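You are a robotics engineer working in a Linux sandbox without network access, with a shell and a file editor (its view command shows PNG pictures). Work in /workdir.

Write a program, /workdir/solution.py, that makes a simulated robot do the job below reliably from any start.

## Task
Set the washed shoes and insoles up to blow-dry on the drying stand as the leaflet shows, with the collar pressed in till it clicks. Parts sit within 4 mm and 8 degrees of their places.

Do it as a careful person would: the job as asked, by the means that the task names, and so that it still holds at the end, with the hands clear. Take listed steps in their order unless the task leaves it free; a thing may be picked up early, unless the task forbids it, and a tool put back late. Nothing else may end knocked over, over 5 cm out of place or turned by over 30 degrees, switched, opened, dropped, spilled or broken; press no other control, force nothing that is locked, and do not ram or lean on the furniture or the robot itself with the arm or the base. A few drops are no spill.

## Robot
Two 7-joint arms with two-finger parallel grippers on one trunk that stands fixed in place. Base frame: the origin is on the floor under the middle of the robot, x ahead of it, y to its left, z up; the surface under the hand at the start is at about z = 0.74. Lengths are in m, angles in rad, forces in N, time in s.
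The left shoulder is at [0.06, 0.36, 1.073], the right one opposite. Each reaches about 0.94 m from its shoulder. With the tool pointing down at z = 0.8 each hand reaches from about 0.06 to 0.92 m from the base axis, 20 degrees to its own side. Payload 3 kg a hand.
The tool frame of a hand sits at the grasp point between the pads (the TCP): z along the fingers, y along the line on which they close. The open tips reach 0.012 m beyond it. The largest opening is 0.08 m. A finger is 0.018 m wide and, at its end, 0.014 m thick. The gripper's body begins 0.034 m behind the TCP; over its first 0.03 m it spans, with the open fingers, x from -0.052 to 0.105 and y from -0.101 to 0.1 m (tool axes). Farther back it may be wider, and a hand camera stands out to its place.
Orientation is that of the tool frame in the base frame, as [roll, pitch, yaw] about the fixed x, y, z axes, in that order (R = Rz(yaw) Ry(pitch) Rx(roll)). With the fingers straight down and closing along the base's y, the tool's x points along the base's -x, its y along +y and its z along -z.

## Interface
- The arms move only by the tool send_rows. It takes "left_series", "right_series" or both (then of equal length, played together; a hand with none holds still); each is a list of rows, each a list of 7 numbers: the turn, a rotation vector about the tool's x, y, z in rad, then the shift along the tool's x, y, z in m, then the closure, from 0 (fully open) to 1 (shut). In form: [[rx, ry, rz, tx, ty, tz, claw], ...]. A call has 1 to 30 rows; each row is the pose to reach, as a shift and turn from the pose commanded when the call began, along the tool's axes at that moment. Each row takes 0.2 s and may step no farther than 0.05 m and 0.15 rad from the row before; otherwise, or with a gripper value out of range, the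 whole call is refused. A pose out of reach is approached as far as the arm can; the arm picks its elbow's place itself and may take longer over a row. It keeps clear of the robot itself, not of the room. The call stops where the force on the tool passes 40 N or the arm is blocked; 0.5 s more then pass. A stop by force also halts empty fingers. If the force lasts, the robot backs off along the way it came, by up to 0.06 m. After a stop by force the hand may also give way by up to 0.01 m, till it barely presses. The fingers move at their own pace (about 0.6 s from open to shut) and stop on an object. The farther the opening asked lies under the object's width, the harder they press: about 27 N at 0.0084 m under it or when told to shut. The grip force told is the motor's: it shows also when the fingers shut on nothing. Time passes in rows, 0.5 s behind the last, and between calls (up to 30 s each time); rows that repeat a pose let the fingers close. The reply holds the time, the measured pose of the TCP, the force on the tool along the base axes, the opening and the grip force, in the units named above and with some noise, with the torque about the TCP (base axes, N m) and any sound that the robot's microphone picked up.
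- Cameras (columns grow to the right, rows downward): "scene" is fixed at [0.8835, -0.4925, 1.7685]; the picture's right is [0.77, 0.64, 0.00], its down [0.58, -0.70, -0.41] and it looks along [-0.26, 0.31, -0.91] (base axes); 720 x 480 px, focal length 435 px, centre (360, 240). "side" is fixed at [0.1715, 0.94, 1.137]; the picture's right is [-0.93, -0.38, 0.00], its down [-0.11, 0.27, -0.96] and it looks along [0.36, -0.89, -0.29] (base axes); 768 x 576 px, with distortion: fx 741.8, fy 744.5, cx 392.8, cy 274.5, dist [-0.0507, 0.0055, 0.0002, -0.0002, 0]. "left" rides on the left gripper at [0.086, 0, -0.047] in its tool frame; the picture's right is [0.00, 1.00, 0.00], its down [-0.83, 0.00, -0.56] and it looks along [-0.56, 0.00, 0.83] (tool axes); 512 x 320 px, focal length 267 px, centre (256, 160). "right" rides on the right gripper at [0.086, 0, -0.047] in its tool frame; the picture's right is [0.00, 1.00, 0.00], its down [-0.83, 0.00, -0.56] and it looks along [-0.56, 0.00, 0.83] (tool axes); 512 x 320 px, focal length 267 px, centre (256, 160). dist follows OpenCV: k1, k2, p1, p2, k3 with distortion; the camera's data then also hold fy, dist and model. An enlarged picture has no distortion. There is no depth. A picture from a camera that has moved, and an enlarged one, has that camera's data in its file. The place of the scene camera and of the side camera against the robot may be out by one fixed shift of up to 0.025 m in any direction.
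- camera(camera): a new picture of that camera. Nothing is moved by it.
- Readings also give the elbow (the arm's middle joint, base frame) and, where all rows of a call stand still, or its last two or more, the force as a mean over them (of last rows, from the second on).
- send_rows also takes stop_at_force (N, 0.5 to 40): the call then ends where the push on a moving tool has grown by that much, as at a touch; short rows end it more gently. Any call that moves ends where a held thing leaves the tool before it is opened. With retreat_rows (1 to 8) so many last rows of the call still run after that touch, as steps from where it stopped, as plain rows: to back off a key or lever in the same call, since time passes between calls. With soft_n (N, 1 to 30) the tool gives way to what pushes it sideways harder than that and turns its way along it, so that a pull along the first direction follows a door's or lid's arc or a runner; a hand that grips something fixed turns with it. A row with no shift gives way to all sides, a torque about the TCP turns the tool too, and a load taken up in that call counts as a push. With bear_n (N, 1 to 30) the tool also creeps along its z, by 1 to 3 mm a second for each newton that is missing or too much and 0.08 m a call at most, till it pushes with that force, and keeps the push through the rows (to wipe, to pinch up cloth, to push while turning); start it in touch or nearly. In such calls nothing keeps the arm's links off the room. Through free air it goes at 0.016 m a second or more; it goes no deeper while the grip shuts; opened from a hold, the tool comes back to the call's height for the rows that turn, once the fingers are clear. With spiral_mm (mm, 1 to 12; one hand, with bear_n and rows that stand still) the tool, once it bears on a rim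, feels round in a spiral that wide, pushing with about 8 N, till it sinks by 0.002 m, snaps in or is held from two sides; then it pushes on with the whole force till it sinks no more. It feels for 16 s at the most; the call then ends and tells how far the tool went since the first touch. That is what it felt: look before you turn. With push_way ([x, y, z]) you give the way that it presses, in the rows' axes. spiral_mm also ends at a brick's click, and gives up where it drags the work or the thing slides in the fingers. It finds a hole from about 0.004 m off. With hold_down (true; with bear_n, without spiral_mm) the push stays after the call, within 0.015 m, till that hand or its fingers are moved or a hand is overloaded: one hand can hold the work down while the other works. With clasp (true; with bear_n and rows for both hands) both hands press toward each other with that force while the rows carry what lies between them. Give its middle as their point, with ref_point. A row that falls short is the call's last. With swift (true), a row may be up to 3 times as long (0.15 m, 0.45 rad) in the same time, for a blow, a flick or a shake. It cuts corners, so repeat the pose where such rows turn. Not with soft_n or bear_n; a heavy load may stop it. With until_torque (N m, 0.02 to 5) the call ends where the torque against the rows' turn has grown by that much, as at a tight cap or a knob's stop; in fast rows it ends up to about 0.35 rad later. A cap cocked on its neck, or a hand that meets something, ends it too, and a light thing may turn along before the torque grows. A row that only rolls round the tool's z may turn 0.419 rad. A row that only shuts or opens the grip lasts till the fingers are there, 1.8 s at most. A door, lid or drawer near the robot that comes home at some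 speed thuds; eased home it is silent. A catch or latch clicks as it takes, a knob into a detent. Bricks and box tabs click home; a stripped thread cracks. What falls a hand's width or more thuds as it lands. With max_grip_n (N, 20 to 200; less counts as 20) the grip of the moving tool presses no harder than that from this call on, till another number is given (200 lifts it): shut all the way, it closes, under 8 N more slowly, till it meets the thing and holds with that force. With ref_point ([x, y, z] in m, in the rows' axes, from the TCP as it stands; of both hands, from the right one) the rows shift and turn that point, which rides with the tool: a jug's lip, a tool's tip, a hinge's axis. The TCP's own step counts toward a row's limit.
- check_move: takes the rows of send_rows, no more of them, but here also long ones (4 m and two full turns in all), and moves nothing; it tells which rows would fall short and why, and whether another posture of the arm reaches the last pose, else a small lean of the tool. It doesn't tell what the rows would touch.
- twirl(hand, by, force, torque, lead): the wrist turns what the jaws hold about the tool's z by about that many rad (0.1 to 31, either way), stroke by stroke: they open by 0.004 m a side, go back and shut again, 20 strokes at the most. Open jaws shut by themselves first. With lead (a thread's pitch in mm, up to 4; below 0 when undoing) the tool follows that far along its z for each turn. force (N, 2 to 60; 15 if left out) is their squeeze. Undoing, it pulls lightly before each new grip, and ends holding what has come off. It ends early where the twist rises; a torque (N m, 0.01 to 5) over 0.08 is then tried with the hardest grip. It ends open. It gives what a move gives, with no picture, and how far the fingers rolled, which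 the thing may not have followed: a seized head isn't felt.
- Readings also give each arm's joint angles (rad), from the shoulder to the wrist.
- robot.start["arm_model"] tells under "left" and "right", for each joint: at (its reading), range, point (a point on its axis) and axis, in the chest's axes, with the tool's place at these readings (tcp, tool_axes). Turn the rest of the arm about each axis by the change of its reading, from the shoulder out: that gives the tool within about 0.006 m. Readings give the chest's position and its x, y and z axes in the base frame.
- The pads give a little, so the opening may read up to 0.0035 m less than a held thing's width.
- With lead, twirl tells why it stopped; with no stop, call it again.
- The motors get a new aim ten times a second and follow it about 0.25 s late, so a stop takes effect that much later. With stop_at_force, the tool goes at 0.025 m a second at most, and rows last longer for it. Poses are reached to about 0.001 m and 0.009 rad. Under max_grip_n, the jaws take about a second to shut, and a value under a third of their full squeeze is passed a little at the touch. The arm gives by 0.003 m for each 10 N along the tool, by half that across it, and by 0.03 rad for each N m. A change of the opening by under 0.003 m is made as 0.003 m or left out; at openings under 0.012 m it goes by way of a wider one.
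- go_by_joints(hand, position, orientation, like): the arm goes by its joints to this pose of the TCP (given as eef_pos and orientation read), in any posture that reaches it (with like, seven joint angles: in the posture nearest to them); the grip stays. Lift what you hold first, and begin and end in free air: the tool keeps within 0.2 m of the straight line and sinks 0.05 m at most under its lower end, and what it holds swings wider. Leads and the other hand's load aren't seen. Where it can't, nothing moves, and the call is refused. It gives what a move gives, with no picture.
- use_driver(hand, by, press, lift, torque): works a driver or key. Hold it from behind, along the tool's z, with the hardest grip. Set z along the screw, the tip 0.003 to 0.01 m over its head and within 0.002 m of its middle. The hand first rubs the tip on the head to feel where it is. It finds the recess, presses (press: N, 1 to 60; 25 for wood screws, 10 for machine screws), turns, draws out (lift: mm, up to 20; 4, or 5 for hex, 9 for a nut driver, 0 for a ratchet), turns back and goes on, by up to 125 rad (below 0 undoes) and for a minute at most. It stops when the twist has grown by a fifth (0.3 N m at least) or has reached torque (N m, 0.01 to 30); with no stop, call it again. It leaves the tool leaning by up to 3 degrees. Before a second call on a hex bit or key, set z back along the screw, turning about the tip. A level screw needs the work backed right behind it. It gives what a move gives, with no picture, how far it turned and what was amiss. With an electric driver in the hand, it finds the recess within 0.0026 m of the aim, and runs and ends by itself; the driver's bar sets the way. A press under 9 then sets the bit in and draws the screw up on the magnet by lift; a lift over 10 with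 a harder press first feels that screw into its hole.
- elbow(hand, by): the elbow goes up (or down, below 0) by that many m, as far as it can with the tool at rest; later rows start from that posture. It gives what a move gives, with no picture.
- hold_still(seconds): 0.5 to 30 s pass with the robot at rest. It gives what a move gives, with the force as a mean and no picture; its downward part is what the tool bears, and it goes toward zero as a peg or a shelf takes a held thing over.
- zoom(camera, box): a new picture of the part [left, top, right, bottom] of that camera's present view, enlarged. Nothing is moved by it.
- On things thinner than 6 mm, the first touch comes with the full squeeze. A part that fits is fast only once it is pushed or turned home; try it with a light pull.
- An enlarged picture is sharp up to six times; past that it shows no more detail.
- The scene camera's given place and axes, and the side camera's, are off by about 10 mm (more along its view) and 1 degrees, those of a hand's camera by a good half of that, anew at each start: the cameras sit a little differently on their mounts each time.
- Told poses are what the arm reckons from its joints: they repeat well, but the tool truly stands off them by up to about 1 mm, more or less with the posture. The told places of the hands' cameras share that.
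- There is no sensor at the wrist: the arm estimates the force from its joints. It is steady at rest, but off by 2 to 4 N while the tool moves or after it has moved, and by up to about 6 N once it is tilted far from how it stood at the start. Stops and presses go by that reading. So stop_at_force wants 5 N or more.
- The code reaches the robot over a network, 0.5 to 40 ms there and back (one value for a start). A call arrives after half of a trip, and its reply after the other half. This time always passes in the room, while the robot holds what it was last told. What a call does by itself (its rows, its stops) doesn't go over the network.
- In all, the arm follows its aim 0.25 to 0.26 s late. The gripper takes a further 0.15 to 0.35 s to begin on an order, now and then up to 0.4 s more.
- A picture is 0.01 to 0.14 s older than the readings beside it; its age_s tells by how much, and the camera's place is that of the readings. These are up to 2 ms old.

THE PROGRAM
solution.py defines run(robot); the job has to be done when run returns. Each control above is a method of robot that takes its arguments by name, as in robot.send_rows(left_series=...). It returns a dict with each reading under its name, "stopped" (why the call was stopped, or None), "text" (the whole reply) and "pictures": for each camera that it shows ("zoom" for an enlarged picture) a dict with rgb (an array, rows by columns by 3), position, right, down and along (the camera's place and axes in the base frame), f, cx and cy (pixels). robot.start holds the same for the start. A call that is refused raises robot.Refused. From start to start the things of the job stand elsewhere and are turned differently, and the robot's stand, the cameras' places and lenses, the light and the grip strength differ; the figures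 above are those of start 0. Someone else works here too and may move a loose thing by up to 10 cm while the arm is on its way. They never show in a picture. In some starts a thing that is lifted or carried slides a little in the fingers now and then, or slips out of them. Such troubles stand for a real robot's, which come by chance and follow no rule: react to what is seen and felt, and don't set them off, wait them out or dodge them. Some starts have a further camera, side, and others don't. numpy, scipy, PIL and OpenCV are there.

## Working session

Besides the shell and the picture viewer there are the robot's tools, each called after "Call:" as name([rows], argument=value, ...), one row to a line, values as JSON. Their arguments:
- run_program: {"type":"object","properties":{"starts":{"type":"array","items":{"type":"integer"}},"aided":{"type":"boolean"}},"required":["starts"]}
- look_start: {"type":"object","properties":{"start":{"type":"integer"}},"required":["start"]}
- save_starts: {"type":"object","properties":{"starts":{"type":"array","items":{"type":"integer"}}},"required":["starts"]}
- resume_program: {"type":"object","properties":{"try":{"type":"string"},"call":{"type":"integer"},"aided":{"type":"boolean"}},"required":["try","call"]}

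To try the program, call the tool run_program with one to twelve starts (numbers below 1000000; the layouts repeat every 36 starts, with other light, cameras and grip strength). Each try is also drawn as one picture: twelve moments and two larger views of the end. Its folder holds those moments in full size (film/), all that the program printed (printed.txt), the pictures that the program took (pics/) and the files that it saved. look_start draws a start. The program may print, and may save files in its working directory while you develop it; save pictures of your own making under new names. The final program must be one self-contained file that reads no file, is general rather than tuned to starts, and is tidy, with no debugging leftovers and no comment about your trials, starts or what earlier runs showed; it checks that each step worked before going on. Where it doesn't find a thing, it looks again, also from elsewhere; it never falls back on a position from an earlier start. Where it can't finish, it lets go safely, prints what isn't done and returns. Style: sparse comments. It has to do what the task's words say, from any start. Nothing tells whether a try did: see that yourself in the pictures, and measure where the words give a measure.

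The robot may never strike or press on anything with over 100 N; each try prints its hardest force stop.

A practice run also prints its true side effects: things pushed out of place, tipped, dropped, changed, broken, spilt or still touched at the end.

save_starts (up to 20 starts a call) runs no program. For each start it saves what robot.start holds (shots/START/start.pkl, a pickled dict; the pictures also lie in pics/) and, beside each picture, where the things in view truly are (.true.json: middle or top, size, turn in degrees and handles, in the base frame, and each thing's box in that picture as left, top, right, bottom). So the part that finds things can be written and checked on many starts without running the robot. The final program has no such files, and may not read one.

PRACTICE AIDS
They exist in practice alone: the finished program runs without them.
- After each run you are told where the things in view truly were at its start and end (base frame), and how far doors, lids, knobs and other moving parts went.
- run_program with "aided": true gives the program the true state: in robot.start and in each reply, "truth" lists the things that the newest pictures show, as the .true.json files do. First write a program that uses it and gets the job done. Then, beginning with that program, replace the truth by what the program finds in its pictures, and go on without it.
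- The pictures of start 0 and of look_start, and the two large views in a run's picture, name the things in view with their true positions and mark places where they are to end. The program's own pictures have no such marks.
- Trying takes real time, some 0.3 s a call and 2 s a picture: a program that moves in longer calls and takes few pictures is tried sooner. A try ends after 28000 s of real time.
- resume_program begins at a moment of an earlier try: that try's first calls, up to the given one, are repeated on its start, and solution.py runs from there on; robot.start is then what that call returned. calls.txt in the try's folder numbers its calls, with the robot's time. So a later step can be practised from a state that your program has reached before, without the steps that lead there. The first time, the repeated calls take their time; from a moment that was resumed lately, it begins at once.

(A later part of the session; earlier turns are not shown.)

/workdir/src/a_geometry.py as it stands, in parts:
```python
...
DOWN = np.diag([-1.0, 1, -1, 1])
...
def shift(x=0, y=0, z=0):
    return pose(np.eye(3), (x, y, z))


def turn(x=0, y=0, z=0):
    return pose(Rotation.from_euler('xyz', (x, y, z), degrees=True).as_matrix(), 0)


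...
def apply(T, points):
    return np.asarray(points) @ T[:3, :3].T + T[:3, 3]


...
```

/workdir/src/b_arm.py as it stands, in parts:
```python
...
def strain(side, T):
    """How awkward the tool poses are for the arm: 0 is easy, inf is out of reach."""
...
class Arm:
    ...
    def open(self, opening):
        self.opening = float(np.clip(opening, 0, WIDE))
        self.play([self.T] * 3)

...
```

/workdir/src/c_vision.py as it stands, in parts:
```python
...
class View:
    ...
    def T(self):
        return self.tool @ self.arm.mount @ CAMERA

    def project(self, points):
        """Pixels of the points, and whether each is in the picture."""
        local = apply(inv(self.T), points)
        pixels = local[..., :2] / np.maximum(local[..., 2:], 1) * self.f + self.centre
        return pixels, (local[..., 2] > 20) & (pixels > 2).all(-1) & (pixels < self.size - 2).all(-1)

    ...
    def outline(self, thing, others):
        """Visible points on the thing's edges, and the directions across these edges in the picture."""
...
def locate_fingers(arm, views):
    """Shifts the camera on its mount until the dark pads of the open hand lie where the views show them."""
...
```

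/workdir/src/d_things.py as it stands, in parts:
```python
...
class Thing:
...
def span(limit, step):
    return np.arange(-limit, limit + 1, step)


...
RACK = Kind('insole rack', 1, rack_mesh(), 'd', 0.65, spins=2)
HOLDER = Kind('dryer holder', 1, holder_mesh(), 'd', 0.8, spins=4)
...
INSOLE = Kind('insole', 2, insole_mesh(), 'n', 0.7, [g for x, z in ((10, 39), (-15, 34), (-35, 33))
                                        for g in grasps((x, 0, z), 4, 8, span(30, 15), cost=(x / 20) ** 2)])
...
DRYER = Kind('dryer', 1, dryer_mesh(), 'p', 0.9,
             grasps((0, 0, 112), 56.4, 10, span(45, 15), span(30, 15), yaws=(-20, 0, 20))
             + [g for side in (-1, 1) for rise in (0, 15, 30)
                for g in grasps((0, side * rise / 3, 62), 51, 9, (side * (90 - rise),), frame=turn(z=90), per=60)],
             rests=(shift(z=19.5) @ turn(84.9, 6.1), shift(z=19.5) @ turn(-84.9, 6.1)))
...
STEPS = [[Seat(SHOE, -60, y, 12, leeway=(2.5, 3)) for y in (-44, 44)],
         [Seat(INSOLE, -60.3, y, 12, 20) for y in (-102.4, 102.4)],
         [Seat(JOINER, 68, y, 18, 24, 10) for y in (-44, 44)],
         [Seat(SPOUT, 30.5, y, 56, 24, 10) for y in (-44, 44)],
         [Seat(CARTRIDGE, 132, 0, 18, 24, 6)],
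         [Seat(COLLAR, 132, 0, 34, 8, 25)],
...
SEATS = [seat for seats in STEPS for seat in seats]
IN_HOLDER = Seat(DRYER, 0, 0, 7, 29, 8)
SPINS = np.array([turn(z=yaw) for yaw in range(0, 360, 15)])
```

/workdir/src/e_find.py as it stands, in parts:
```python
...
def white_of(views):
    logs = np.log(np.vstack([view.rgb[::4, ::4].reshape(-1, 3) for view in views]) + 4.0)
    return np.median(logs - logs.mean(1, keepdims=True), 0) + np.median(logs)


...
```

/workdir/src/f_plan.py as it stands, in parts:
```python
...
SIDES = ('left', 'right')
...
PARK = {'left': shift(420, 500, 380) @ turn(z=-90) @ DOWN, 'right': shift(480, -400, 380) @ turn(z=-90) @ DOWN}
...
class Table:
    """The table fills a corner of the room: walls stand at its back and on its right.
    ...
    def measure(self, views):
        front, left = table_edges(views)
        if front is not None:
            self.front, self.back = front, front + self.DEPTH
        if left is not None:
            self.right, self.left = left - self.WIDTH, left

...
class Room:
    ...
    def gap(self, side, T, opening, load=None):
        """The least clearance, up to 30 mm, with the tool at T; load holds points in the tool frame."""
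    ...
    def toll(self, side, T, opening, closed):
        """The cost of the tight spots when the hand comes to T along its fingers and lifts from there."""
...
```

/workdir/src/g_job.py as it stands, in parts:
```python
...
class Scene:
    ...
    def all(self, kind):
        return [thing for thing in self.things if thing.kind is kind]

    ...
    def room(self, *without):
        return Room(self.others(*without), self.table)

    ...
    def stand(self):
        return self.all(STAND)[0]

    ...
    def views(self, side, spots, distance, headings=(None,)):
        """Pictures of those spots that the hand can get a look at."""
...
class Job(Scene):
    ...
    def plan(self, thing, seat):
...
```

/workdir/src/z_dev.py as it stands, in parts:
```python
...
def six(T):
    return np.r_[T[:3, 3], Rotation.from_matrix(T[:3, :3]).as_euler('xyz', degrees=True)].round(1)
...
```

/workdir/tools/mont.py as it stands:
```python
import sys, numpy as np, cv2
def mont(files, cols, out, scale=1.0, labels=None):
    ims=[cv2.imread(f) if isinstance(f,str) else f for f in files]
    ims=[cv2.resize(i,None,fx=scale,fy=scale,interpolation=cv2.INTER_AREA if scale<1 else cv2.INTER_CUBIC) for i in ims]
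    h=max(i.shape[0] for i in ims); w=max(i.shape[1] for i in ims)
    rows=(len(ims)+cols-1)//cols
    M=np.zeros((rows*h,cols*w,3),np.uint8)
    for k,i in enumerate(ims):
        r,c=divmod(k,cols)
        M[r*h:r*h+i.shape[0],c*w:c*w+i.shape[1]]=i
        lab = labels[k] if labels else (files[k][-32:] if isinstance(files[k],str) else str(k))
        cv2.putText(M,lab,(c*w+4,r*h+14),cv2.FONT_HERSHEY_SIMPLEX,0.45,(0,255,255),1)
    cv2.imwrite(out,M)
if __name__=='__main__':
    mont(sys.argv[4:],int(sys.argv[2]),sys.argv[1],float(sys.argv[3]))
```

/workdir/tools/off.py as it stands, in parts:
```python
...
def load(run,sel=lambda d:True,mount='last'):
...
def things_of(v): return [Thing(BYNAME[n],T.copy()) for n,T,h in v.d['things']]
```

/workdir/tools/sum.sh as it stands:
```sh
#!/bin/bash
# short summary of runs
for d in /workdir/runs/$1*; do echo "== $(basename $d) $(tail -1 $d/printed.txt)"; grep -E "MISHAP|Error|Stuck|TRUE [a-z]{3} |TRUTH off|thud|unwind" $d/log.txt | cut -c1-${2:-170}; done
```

```bash
cd /workdir && tools/sum.sh 019; for s in 0 1; do grep -E "TRUE [a-z]+ \[|placed|touch|bear:|spiral:|plan" runs/019_start$s/log.txt | sed -E 's/ +/ /g' | cut -c1-100 | tr '\n' ';'; echo; done
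```

```text
== 019_start0 real 277 robot 593 calls 415
[152 240s] TRUTH off washed insole 15.0 [ 494. -109.   44.] 167.0 5
[164 266s] MISHAP the insole is not where it was
[239 377s] TRUTH off washed insole 12.2 [ 501. -111.   44.] 168.0 5
    raise Stuck(f'there is no way to bring the {kind.name} to its place')
<run_path>.Stuck: there is no way to bring the dryer to its place
[415 593s] TRUE sho 1.5/0/0 sho 1.1/0/0 ins 1.8/0/3 ins 5.7/0/5 joi 0.4/0/2 joi 1.1/0/3 spo 3.7/1/4 spo 3.2/0/4 car 1.1/0/0 col 1.0/0/0 dry 679.7/-128/85
== 019_start1 real 199 robot 494 calls 363
[32 72s]   unwind left None
[86 147s] TRUTH off washed green shoe 53.8 [459. 225.  34.] 84.0 0
[86 147s] MISHAP the shoe is not where it was
[90 161s] TRUTH off washed green shoe 312.7 [469. 193.  34.] 84.0 0
    raise Stuck(f'there is no way to bring the {kind.name} to its place')
<run_path>.Stuck: there is no way to bring the dryer to its place
[363 494s] TRUE sho 0.7/0/0 sho 1.4/0/0 ins 1.4/0/5 ins 4.1/0/3 joi 1.7/0/2 joi 2.1/0/3 spo 3.5/-1/4 spo 4.2/0/4 car 1.8/0/0 col 1.2/0/0 dry 274.4/-170/85
== 019_start2 real 117 robot 296 calls 171
[21 46s] TRUTH off washed insole 40.7 [856. 254.  42.] -89.0 3
[81 168s]   unwind right None
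[87 181s]   unwind left None
[101 202s] MISHAP the shoe slipped out of the fingers
[104 208s] TRUTH off washed green shoe 299.5 [752. 105.  62.] -83.0 13
    raise Stuck(f'there is no way to bring the {kind.name} to its place')
<run_path>.Stuck: there is no way to bring the insole to its place
[171 296s] TRUE sho 1.1/0/0 sho 2.5/2/0 ins 295.3/2/3 ins 229.8/2/3 joi 198.1/0/0 joi 268.4/0/0 spo 294.3/-125/0 spo 318.2/-125/0 car 302.3/19/0 col 211.5/0/0 dry 178.6/9
== 019_start4 real 124 robot 287 calls 195
[32 72s]   unwind left None
[153 222s] TRUTH off washed insole 22.7 [632.   6.  76.] -81.0 7
[158 225s] TRUTH off washed insole 22.2 [635.   6.  53.] -81.0 7
[165 232s] MISHAP the insole does not go down into its place
[169 244s] TRUTH off washed insole 22.0 [421. 513. 350.] -90.0 1
[176 265s]   unwind right None
[177 270s]   rows {} F [-2.3  0.5 -1.2] gap 0.0584 STOP  ['heard: thud']
[178 270s] TRUTH off washed insole 614.0 [403. 539.   2.] -102.0 90
    raise Stuck(f'there is no way to bring the {kind.name} to its place')
<run_path>.Stuck: there is no way to bring the insole to its place
[195 287s] TRUE sho 2.3/0/0 sho 1.0/0/0 ins 203.2/0/3 ins 1.9/0/3 joi 170.4/0/0 joi 253.3/0/0 spo 258.7/-31/0 spo 277.4/-31/0 car 334.0/-33/0 col 331.7/0/0 dry 226.7/154/
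[32 69s] plan shoe 12.2 1;[56 98s] touch: left 0.7;[60 102s] placed [ 0.1 0.1 -0. 0. 0. 0.4] [0.1 0.4];[60 102s] plan shoe 13.8 1;[87 144s] touch: left 1.4;[91 148s] placed [-1.4 -0.3 0. 0. 0. -0. ] [1.5 0. ];[91 148s] plan insole 16.8 1;[116 185s] touch: left -0.0;[120 188s] placed [ 0.6 1. -0. 0.3 0. 0.4] [1.1 0.5];[120 188s] plan insole 15.5 1;[146 220s] touch: left 2.2;[150 224s] placed [11. -1.6 -0. -1.3 0. 0. ] [11. 1.3];[150 224s] plan insole 22.7 1;[158 242s] plan insole 26.7 1;[160 249s] plan insole 28.5 1;[162 259s] plan insole 25.8 1;[177 297s] plan insole 18.7 1;[198 323s] touch: left -0.1;[202 327s] placed [ 8.1 -1.5 -0. -3.9 -0. -0.3] [8.1 3.9];[202 327s] plan insole 21.2 1;[217 348s] touch: left 0.4;[221 352s] placed [13. 0.5 -0. -1.9 -0. 0.1] [13.1 1.9];[221 352s] plan insole 20.0 1;[236 374s] touch: left 0.8;[240 377s] placed [ 0.9 -1.1 -0. -0.3 -0. 0.2] [1.4 0.4];[240 377s] plan joiner 12.0 1;[264 405s] touch: left 0.0;[269 411s] placed [ 0.1 0.2 -0. -0. -0. 120. ] [0.3 0. ];[269 411s] plan joiner 12.0 1;[294 444s] touch: left 0.9;[299 450s] placed [ 0.7 -0.4 -0. 0. 0. -60. ] [0.8 0. ];[299 450s] plan spout 12.3 1;[323 478s] touch: left 0.4;[328 484s] placed [-0.3 -0.4 0. 0. 0. 0.4] [0.6 0.4];[328 484s] plan spout 12.3 1;[352 513s] touch: left 0.7;[357 519s] placed [-0.7 -0.3 0. -0. -0. -0.2] [0.8 0.2];[357 519s] plan cartridge 24.3 1;[382 552s] touch: left 1.5;[386 555s] placed [ 1.1 0. -0. 0. -0. 0.1] [1.1 0.1];[386 555s] plan collar 12.3 1;[410 587s] touch: left 1.7;[415 593s] placed [ 0.1 0.1 -0. 0. -0. 90. ] [0.1 0. ];[415 593s] plan dryer inf 0;[415 593s] TRUE shoe [ 1.4 -0. 0.5] 0.0 0;[415 593s] TRUE shoe [-0.8 -0.6 0.5] 0.0 0;[415 593s] TRUE insole [-1.5 -0.7 0.8] 0.0 3;[415 593s] TRUE insole [-5.5 1.1 0.8] 0.0 5;[415 593s] TRUE joiner [-0.4 0.1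 0. ] 0 2;[415 593s] TRUE joiner [-0.5 -1. 0. ] 0 3;[415 593s] TRUE spout [-2.4 -1.2 -2.5] 1.0 4;[415 593s] TRUE spout [-1.9 -0.1 -2.5] 0.0 4;[415 593s] TRUE cartridge [ 1. -0.4 -0.2] 0.0 0;[415 593s] TRUE collar [ 1. -0.4 0. ] 0 0;[415 593s] TRUE dryer [-601.6 301.8 -94.6] -128.0 85;
[33 72s] plan shoe 12.1 1;[57 101s] touch: left 0.4;[61 104s] placed [ 3.4 -0.6 -0. 0. 0. 0.2] [3.4 0.2];[61 104s] plan shoe 12.1 1;[77 129s] touch: left 0.4;[81 133s] placed [ 0.8 0.1 -0. -0. 0. 0. ] [0.8 0. ];[81 133s] plan shoe 14.2 1;[100 182s] plan shoe 14.8 1;[126 218s] touch: left 1.1;[130 222s] placed [-1. -0. 0. 0. 0. 0.] [1. 0.];[130 222s] plan insole 31.4 1;[154 255s] touch: left -0.5;[158 259s] placed [-2. 0.6 0. 3.6 0. -0. ] [2.4 3.6];[158 259s] plan insole 15.6 1;[184 287s] touch: left -0.1;[188 290s] placed [-0.3 1. -0. 0.7 -0. -0.4] [0.7 0.8];[188 290s] plan joiner 12.0 1;[213 323s] touch: left 0.5;[218 329s] placed [ -0.6 0.3 0. -0. 0. 165. ] [0.7 0. ];[218 329s] plan joiner 12.0 1;[242 354s] touch: left 0.3;[247 361s] placed [ -0.4 0.3 0. 0. 0. 165. ] [0.5 0. ];[247 361s] plan spout 12.2 1;[271 389s] touch: left -0.4;[276 395s] placed [-0.6 0.4 0. -0. 0. -0.2] [0.8 0.2];[276 395s] plan spout 12.2 1;[300 425s] touch: left -0.3;[305 431s] placed [-0.2 0.6 0. -0. 0. -0.7] [0.6 0.7];[305 431s] plan cartridge 24.1 1;[329 456s] touch: left 1.0;[333 460s] placed [ 0.5 -0.1 -0. 0. 0. -0.3] [0.5 0.3];[333 460s] plan collar 12.1 1;[357 485s] touch: left 8.1;[358 487s] bear: left 1.2 off [ 0.4 0. 0. -0.1 0.1 0.3];[363 494s] placed [ -0. 0. 0. -0. 0. 165.] [0. 0.];[363 494s] plan dryer inf 0;[363 494s] TRUE shoe [-0.5 -0.3 0.5] 0.0 0;[363 494s] TRUE shoe [1.3 0. 0.5] 0.0 0;[363 494s] TRUE insole [ 0.5 -1. 0.8] 0.0 5;[363 494s] TRUE insole [-3.7 -1.6 0.8] 0.0 3;[363 494s] TRUE joiner [0.1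 1.6 0. ] 0 2;[363 494s] TRUE joiner [-1. 1.8 0. ] 0 3;[363 494s] TRUE spout [-1.4 1.9 -2.5] -1.0 4;[363 494s] TRUE spout [-2.6 2.1 -2.5] 0.0 4;[363 494s] TRUE cartridge [ 1.2 1.3 -0.2] 0.0 0;[363 494s] TRUE collar [0.2 1.2 0. ] 0 0;[363 494s] TRUE dryer [229.3 117.5 -94.6] -170.0 85;
```

View /workdir/runs/019_start0/film.png

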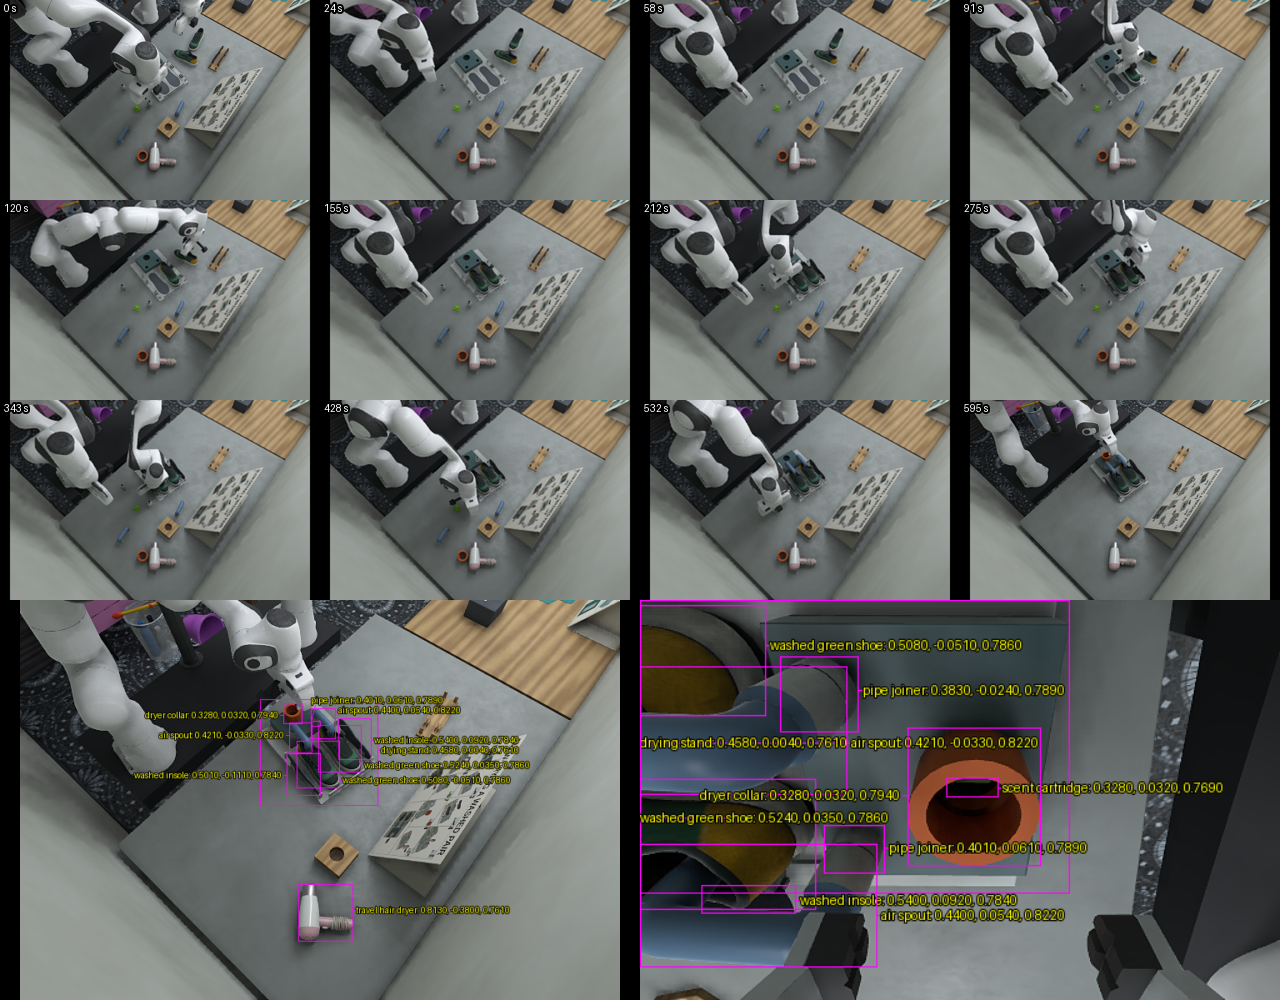

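```bash
cd /workdir && cat > tools/state.py <<'E'
from tools.off import *
def job_at(run, i=-1):
    D=pickle.load(open(f'/workdir/runs/{run}/views.pkl','rb')); d=D[i]
    job=Job.__new__(Job); job.things=[Thing(BYNAME[n],T.copy()) for n,T,h in d['things']]
    job.table=Table(); job.table.clear=0
    arms,V=load(run,lambda d:d['i']<4,None)
    locate_fingers(arms['left'],V); arms['left'].white=white_of(V); job.table.measure(V)
    job.arms=arms; job.tries=dict.fromkeys(SEATS,0); job.clicked=True
    for a in arms.values(): a.T=PARK[a.side]; a.opening=a.gap=80
    return job
E
cat > tmp/dp.py <<'E'
from tools.state import *
for run in sys.argv[1:]:
    job=job_at(run); d=job.all(DRYER)[0]; room=job.room(d); print(run,six(d.T))
    H=job.all(HOLDER)[0]
    for g in DRYER.grasps:
        if g.T[2,3]>100: continue
        def c(P):
            out=[]
            for s in SIDES:
                st=strain(s,P@g.T); k=st.argmin()
                out.append('%5.1f/%5.1f'%(st[k],room.gap(s,P[k]@g.T,g.opening)))
            return ' '.join(out)
        print(six(g.T@DOWN),'src',c(d.T[None]),'holder',c(H.T@IN_HOLDER.local@SPINS),'goal',c((job.stand.T@SEATS[-1].local)[None]), 'cam z',apply(g.T,(86,0,-47))[2].round())
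E
./py tmp/dp.py 019_start0 019_start1; grep -A14 "TAKE left insole" runs/019_start4/log.txt | tail -32 | sed -E 's/ q \[.*//; s/ +/ /g' | cut -c1-150
```

```text
019_start0 [ 736.3 -353.9   18.3   84.3    6.5   39.3]
[  0.   0.  62.  90. -90.   0.] src   inf/-273.9   inf/-273.9 holder   inf/-43.0   1.2/-43.0 goal   1.8/-24.0   1.9/-24.0 cam z -24.0
[ 0.  0. 62. 90. 90.  0.] src   inf/-273.9   inf/-273.9 holder   inf/-10.7   1.0/-14.9 goal   1.6/-10.5   0.1/-10.5 cam z 148.0
[  0.  -5.  62.  -0. -75.  90.] src   inf/-275.6   inf/-275.6 holder   inf/-30.1   0.8/-30.1 goal   1.8/-10.7   1.7/-10.7 cam z -9.0
[  0.   0.  62. -90.  90.   0.] src   inf/  6.2   0.2/  6.2 holder   inf/ -2.0   1.0/-14.9 goal   0.3/-10.2   inf/-10.2 cam z 148.0
[  0.   0.  62. -90. -90.   0.] src   inf/  6.2   0.2/  6.2 holder   inf/-43.0   1.2/-43.0 goal   2.6/-23.9   inf/-23.9 cam z -24.0
[  0.   5.  62.  -0. -75. -90.] src   inf/ 10.7   0.2/ 10.7 holder   inf/-30.1   0.8/-30.1 goal   2.7/-10.7   inf/-10.7 cam z -9.0
019_start1 [ 699.9 -503.    19.7   84.6    5.9   95.5]
[  0.   0.  62.  90. -90.   0.] src   inf/-272.5   inf/-272.5 holder   inf/-43.0   1.1/-43.0 goal   inf/-24.0   inf/-24.0 cam z -24.0
[ 0.  0. 62. 90. 90.  0.] src   inf/-272.5   inf/-272.5 holder   inf/-40.7   1.1/-35.5 goal   inf/-10.3   inf/-10.3 cam z 148.0
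[  0.  -5.  62.  -0. -75.  90.] src   inf/-274.6   inf/-274.6 holder   inf/-30.1   0.9/-30.1 goal   inf/-10.7   inf/-10.7 cam z -9.0
[  0.   0.  62. -90.  90.   0.] src   inf/  7.8   1.6/  7.8 holder   inf/ -2.0   1.1/-35.5 goal   inf/-27.7   inf/-16.0 cam z 148.0
[  0.   0.  62. -90. -90.   0.] src   inf/  7.8   0.1/  7.8 holder   inf/-43.0   1.1/-43.0 goal   inf/-27.7   inf/-16.0 cam z -24.0
[  0.   5.  62.  -0. -75. -90.] src   inf/ 12.2   0.1/ 12.2 holder   inf/-30.1   0.9/-30.1 goal   inf/-45.9   inf/-45.9 cam z -9.0
[110 163s] TAKE left insole grasp [-15. 0. 34. 0. 30. 180.] opening 11 tool [822.9 310. 44. -3.5 30. 87.6]
[112 173s] fit insole 1 q 1.00 [824.2 294.3 10. 3.8 -0. -90.9] moved 0.7 0.3
[114 174s] fit insole 1 q 1.00 [823.8 293.9 10. 3.8 -0. -90.8] moved 0.6 0.1
[120 182s] open left 0 -> gap 3.5 F [-2.8 0.6 -2.2]
[121 182s] grip insole q 1.00 delta [-0. -0.2 0. -0. 0. -0. ]
[121 182s] PUT [841.7 35.6 12. 3. -0. -81.1] tool [837.5 50.1 46. -3.5 30. 97.1] F [-2.8 0.6 -2.2]
[124 187s] fit stand 1 q 0.96 [749.2 -39.7 -0. 0. -0. -81.2] moved 0.2 0.0
[125 187s] grip insole q 1.00 delta [ 0. -0.2 -0. -0. 0. -0. ]
[129 190s] fit stand 1 q 0.97 [748.7 -39.6 -0. 0. -0. -81.3] moved 0.5 0.1
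[130 190s] grip insole q 1.00 delta [ 0. -0.2 -0. -0. 0. -0. ]
[134 196s] rows {'stop_at_force': 7} F [-2.4 1.6 -0.3] gap 0.0035 STOP stopped in row 9 (left hand): FORCE []
[134 196s] touch: left 0.3
[134 196s] put: left 0.3
[135 197s] open left 11 -> gap 10.5 F [-2.6 1.5 -0.5]
[137 199s] fit stand 1 q 0.91 [749.4 -40.2 -0. 0. -0. -81.1] moved 0.9 0.1
--
[138 199s] TAKE left insole grasp [10. 0. 39. 0. 0. 0.] opening 20 tool [862.4 284.4 49. 3. 0. -90.7]
[141 208s] fit insole 1 q 1.00 [862.3 294.5 10. 1.7 -0. -91.2] moved 1.7 2.1
[143 209s] fit insole 1 q 0.92 [860.5 292.6 10. -0.3 -0. -91.4] moved 2.6 2.1
[149 216s] open left 0 -> gap 3.2 F [-2.2 1.6 0.7]
[150 216s] grip insole q 0.83 delta [ 0. 0.9 -0. -0. -0. -0. ]
[150 216s] PUT [639.9 3.7 12.1 6. -0. -81.1] tool [636.5 -7. 50.8 6. -0. -81.1] F [-2.2 1.6 0.7]
[153 222s] TRUTH off washed insole 22.7 [632. 6. 76.] -81.0 7
[153 222s] fit stand 1 q 0.91 [749.9 -40.2 -0. -0. -0. -81.2] moved 0.5 0.1
[154 222s] grip insole q 0.84 delta [-0. 0.7 -0. -0. 0. -0. ]
[158 225s] TRUTH off washed insole 22.2 [635. 6. 53.] -81.0 7
[158 225s] fit stand 1 q 0.91 [749.4 -39.7 -0. -0. -0. -81.1] moved 0.7 0.1
[159 225s] grip insole q 0.94 delta [-0. 1.5 0. 0. -0. 0. ]
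[163 229s] rows {'stop_at_force': 7} F [ 3. -2.2 -4. ] gap 0.0032 STOP stopped in row 4 (left hand): FORCE []
[163 229s] touch: left 24.2
[164 231s] rows {'bear_n': 9, 'soft_n': 5} F [-0.5 3.1 9.4] gap 0.0032 STOP []
```

```bash
cd /workdir && ./py tools/mont.py tmp/a.png 4 0.6 runs/019_start4/fit_{121,130,141,143,150,154,159}_insole.jpg runs/019_start4/fit_158_stand.jpg; sed -n 148,157p runs/019_start4/calls.txt | cut -c1-200
```

```text
148 214.7 s send_rows
149 216.1 s send_rows
150 216.1 s camera
151 217.7 s send_rows
152 221.6 s send_rows
153 221.6 s camera
154 221.7 s camera
155 223.1 s send_rows
156 224.0 s send_rows
157 224.9 s send_rows
```

View /workdir/tmp/a.png

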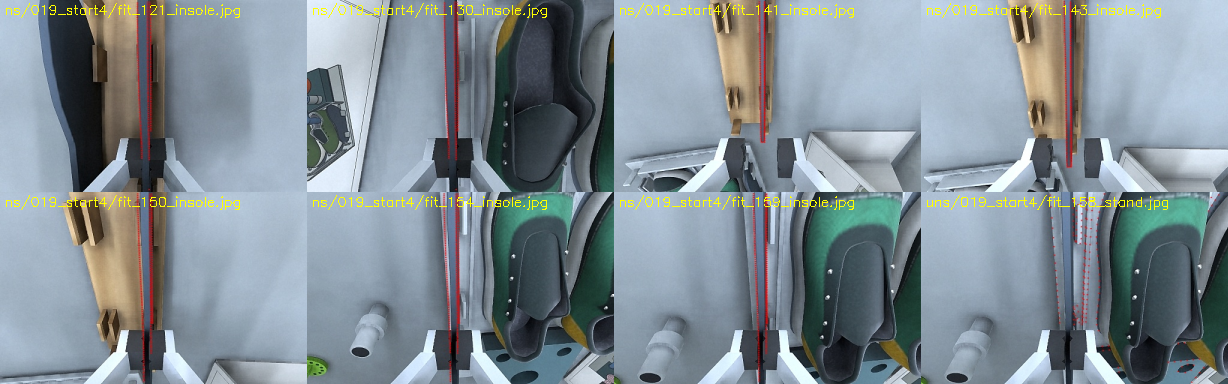

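```bash
cd /workdir && cat > tmp/ip.py <<'E'
from tools.state import *
job=job_at(sys.argv[1]); print(vars(job.table))
for t in job.things: print(t.kind.name,six(t.T),end='; ')
print()
for d in job.all(INSOLE):
  room=job.room(d)
  for seat in STEPS[1]:
    print('plan',six(d.T)[:2],six(job.stand.T@seat.local)[:2],job.plan(d,seat)[0])
  leans=span(15,3); src=np.array([d.level @ shift(z=10) @ turn(x=a) @ shift(z=-10) for a in leans])
  goal=job.goal(max(STEPS[1],key=lambda s:(job.stand.T@s.local)[0,3])).poses
  for g in INSOLE.grasps:
    o=[]
    for P in (src,goal):
        st=strain('left',P@g.T); o.append(' '.join('%d:%d/%s'%(k-len(P)//2,st[k],'%.0f'%room.toll('left',P[k]@g.T,11,4)) for k in np.flatnonzero(np.isfinite(st))[[0,-1]]) if np.isfinite(st).any() else '-')
    if '-' not in o and abs(g.T[0,3]+15)<1: print(six(g.T@DOWN)[[0,4,5]],o)
E
./py tmp/ip.py 019_start2
```

```text
{'front': np.float64(310.0), 'back': np.float64(1140.0), 'right': np.float64(-670.0), 'left': np.float64(610.0), 'clear': 0}
leaflet [1005.3   92.4    0.    -0.    -0.   -87.1]; stand [727.8 -35.   -0.    0.   -0.  -90.8]; dryer holder [ 841.  -288.1    0.     0.     0.  -172.2]; insole rack [834.8 254.2  -0.    0.    0.  -92.1]; shoe [684.6  25.6  12.    0.   -0.  -90.8]; insole [819.1 253.8  10.    3.8   0.  -88.4]; spout [ 638.  -350.    -0.    -0.    -0.   143.9]; spout [ 887.2 -465.6    0.    -0.    -0.   172.4]; cartridge [ 638.7 -456.1    0.    -0.     0.   -72.7]; collar [ 515.6 -164.1    0.     0.     0.    75. ]; dryer [ 841.7 -287.9    9.7    0.7    2.3  -82.1]; joiner [542.   38.   -0.    0.   -0.   66.4]; joiner [ 454.  -320.3    0.    -0.    -0.     6.4]; insole [ 778.6 -169.8    4.3  -68.3   22.    12.6]; shoe [774.2  25.5  12.    0.   -0.  -89.5]; 
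plan [819.1 253.8] [626.2  26.6] 15.517383825125528
plan [819.1 253.8] [831.   23.9] 30.796051154330463
[-15. -30.   0.] ['-3:2/inf 5:0/inf', '2:1/inf 7:0/inf']
[-15.  30. 180.] ['-3:2/9 5:0/0', '2:2/9 7:0/inf']
[-15. -15.   0.] ['-3:2/inf 5:0/0', '3:1/inf 7:0/inf']
[-15.  15. 180.] ['-3:2/inf 5:0/0', '3:2/inf 7:1/inf']
[-15.   0.   0.] ['-2:1/0 5:0/0', '4:2/inf 7:0/inf']
plan [ 778.6 -169.8] [626.2  26.6] inf
plan [ 778.6 -169.8] [831.   23.9] inf
```

```bash
cd /workdir && grep -h "find" runs/019_start2/log.txt | sed -E 's/ +/ /g' | cut -c1-90 | tr '\n' ';'; grep -h -A12 "slipped" runs/019_start2/log.txt | cut -c1-140; cat > tmp/rk.py <<'E'
from tools.off import *
from tools.mont import mont
arms,V=load(sys.argv[1],lambda d:d['i']<4,'last')
ref=things_of(load(sys.argv[1],lambda d:d['i']==16)[1][0])
ims=[]
for v in V:
    im=v.rgb[...,::-1].copy(); im=cv2.resize(im,None,fx=3,fy=3,interpolation=cv2.INTER_CUBIC)
    r=[t for t in ref if t.kind is RACK][0]
    for t in ref:
        if t.kind in (RACK,INSOLE):
            for u in v.project(v.outline(t,[o for o in ref if o is not t])[0])[0]: cv2.circle(im,tuple(int(x*3) for x in u),1,(0,0,255) if t.kind is RACK else (0,255,0),-1)
    c=v.project(r.middle)[0]*3; ims.append(cv2.getRectSubPix(im,(480,400),tuple(map(float,c))))
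mont(ims[1:],3,'tmp/a.png')
E
./py tmp/rk.py 019_start2
```

```text
[18 32s] find leaflet 1.11 [1004.7 90.7 0. -0. -0. -87.9];[18 32s] find stand 1.13 [725.5 -32.7 -0. 0. -0. -91.4];[18 32s] find dryer holder 1.21 [ 840.3 -287.4 0. -0. 0. -172.2];[18 32s] find insole rack 1.06 [834.6 253.9 -0. 0. 0. -92. ];[18 32s] find shoe 1.16 [ 508.8 276.6 0. 0. 0. -134.6];[18 32s] find shoe 1.12 [697.6 287.1 -0. -0. 0. -69.7];[18 32s] find insole 1.15 [814.9 253.6 10. -0.7 0. -89.6];[18 32s] find insole 0.57 [857.1 253.1 10. 2.5 -0. -89.7];[18 32s] find insole 0.57 [857.1 253.1 10. 2.5 -0. -89.7];[18 32s] find spout 1.41 [ 637.8 -349.4 -0. -0. -0. 144.4];[18 32s] find spout 1.24 [ 886.3 -464.6 0. -0. -0. 172.5];[18 32s] find cartridge 1.47 [ 638.7 -455.6 0. -0. 0. -72.2];[18 32s] find collar 1.72 [ 515.3 -163.6 0. 0. 0. 75. ];[18 32s] find dryer 1.43 [ 840.7 -286.7 9.3 0.5 2.7 -81.9];[18 32s] find joiner 1.34 [541.8 38.3 -0. 0. 0. 66.4];[18 32s] find joiner 1.29 [ 453.6 -319.8 0. -0. -0. 6.4];[36 70s] find insole 0.58 [904.4 130.4 20.2 -41.2 12.6 86. ];[36 70s] find insole 0.63 [ 725.4 -113. 24. -112. -12.2 -122.8];[54 107s] find insole 0.51 [ 756.2 -103.9 32.3 -94.5 -10.5 -151.8];[54 107s] find insole 0.7 [ 744.3 -119.3 33.7 -122.2 -11.2 -143.8];[72 142s] find insole 0.57 [627.7 21.9 12. 0.4 -0. -88.7];[72 142s] find insole 0.8 [ 778. -173. 6.6 -70.3 22.4 10.3];[108 215s] find shoe 1.2 [753. 112.7 29. 0.7 12.9 -82.3];[114 229s] find shoe 1.24 [753.5 113.5 29. 1.9 13.5 -82.4];[101 202s] MISHAP the shoe slipped out of the fingers
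[104 208s] TRUTH off washed green shoe 299.5 [752. 105.  62.] -83.0 13
[108 215s]  fit stand 3 q 0.69 [728.2 -35.   -0.    0.   -0.  -90.7] moved 0.6 0.0
[108 215s] find shoe 1.2 [753.  112.7  29.    0.7  12.9 -82.3]
[114 229s] find shoe 1.24 [753.5 113.5  29.    1.9  13.5 -82.4]
[114 229s] plan shoe 12.6 1
[114 229s] TAKE left shoe grasp [14.  0. 40. 10.  0.  0.] opening 71.5 tool [755.2  90.6  64.6  11.9  13.5 -82.4]
[116 236s]  fit shoe 1 q 0.90 [753.4 113.4  29.    1.9  13.5 -82.4] moved 0.2 0.0
[118 236s]  fit shoe 1 q 0.94 [753.2 113.1  29.    1.9  13.5 -82.2] moved 0.4 0.2
[124 245s]   open left 0 -> gap 53.5 F [ 0.7 -0.3  0.5] q [ 0.56  0.95 -0.18  1.36 -0.23  0.81 -0.85]
[125 245s]  grip shoe q 0.95 delta [ 0.1  0.3 -0.  -0.8  0.7  0.1]
[125 245s] PUT [772.9  24.5  12.    0.   -0.  -90.7] tool [772.5  10.4  51.9   9.2  -0.7 -90.8] F [ 0.7 -0.3  0.5]
[128 248s]  fit stand 1 q 0.93 [728.2 -34.5  -0.    0.   -0.  -90.7] moved 0.5 0.1
```

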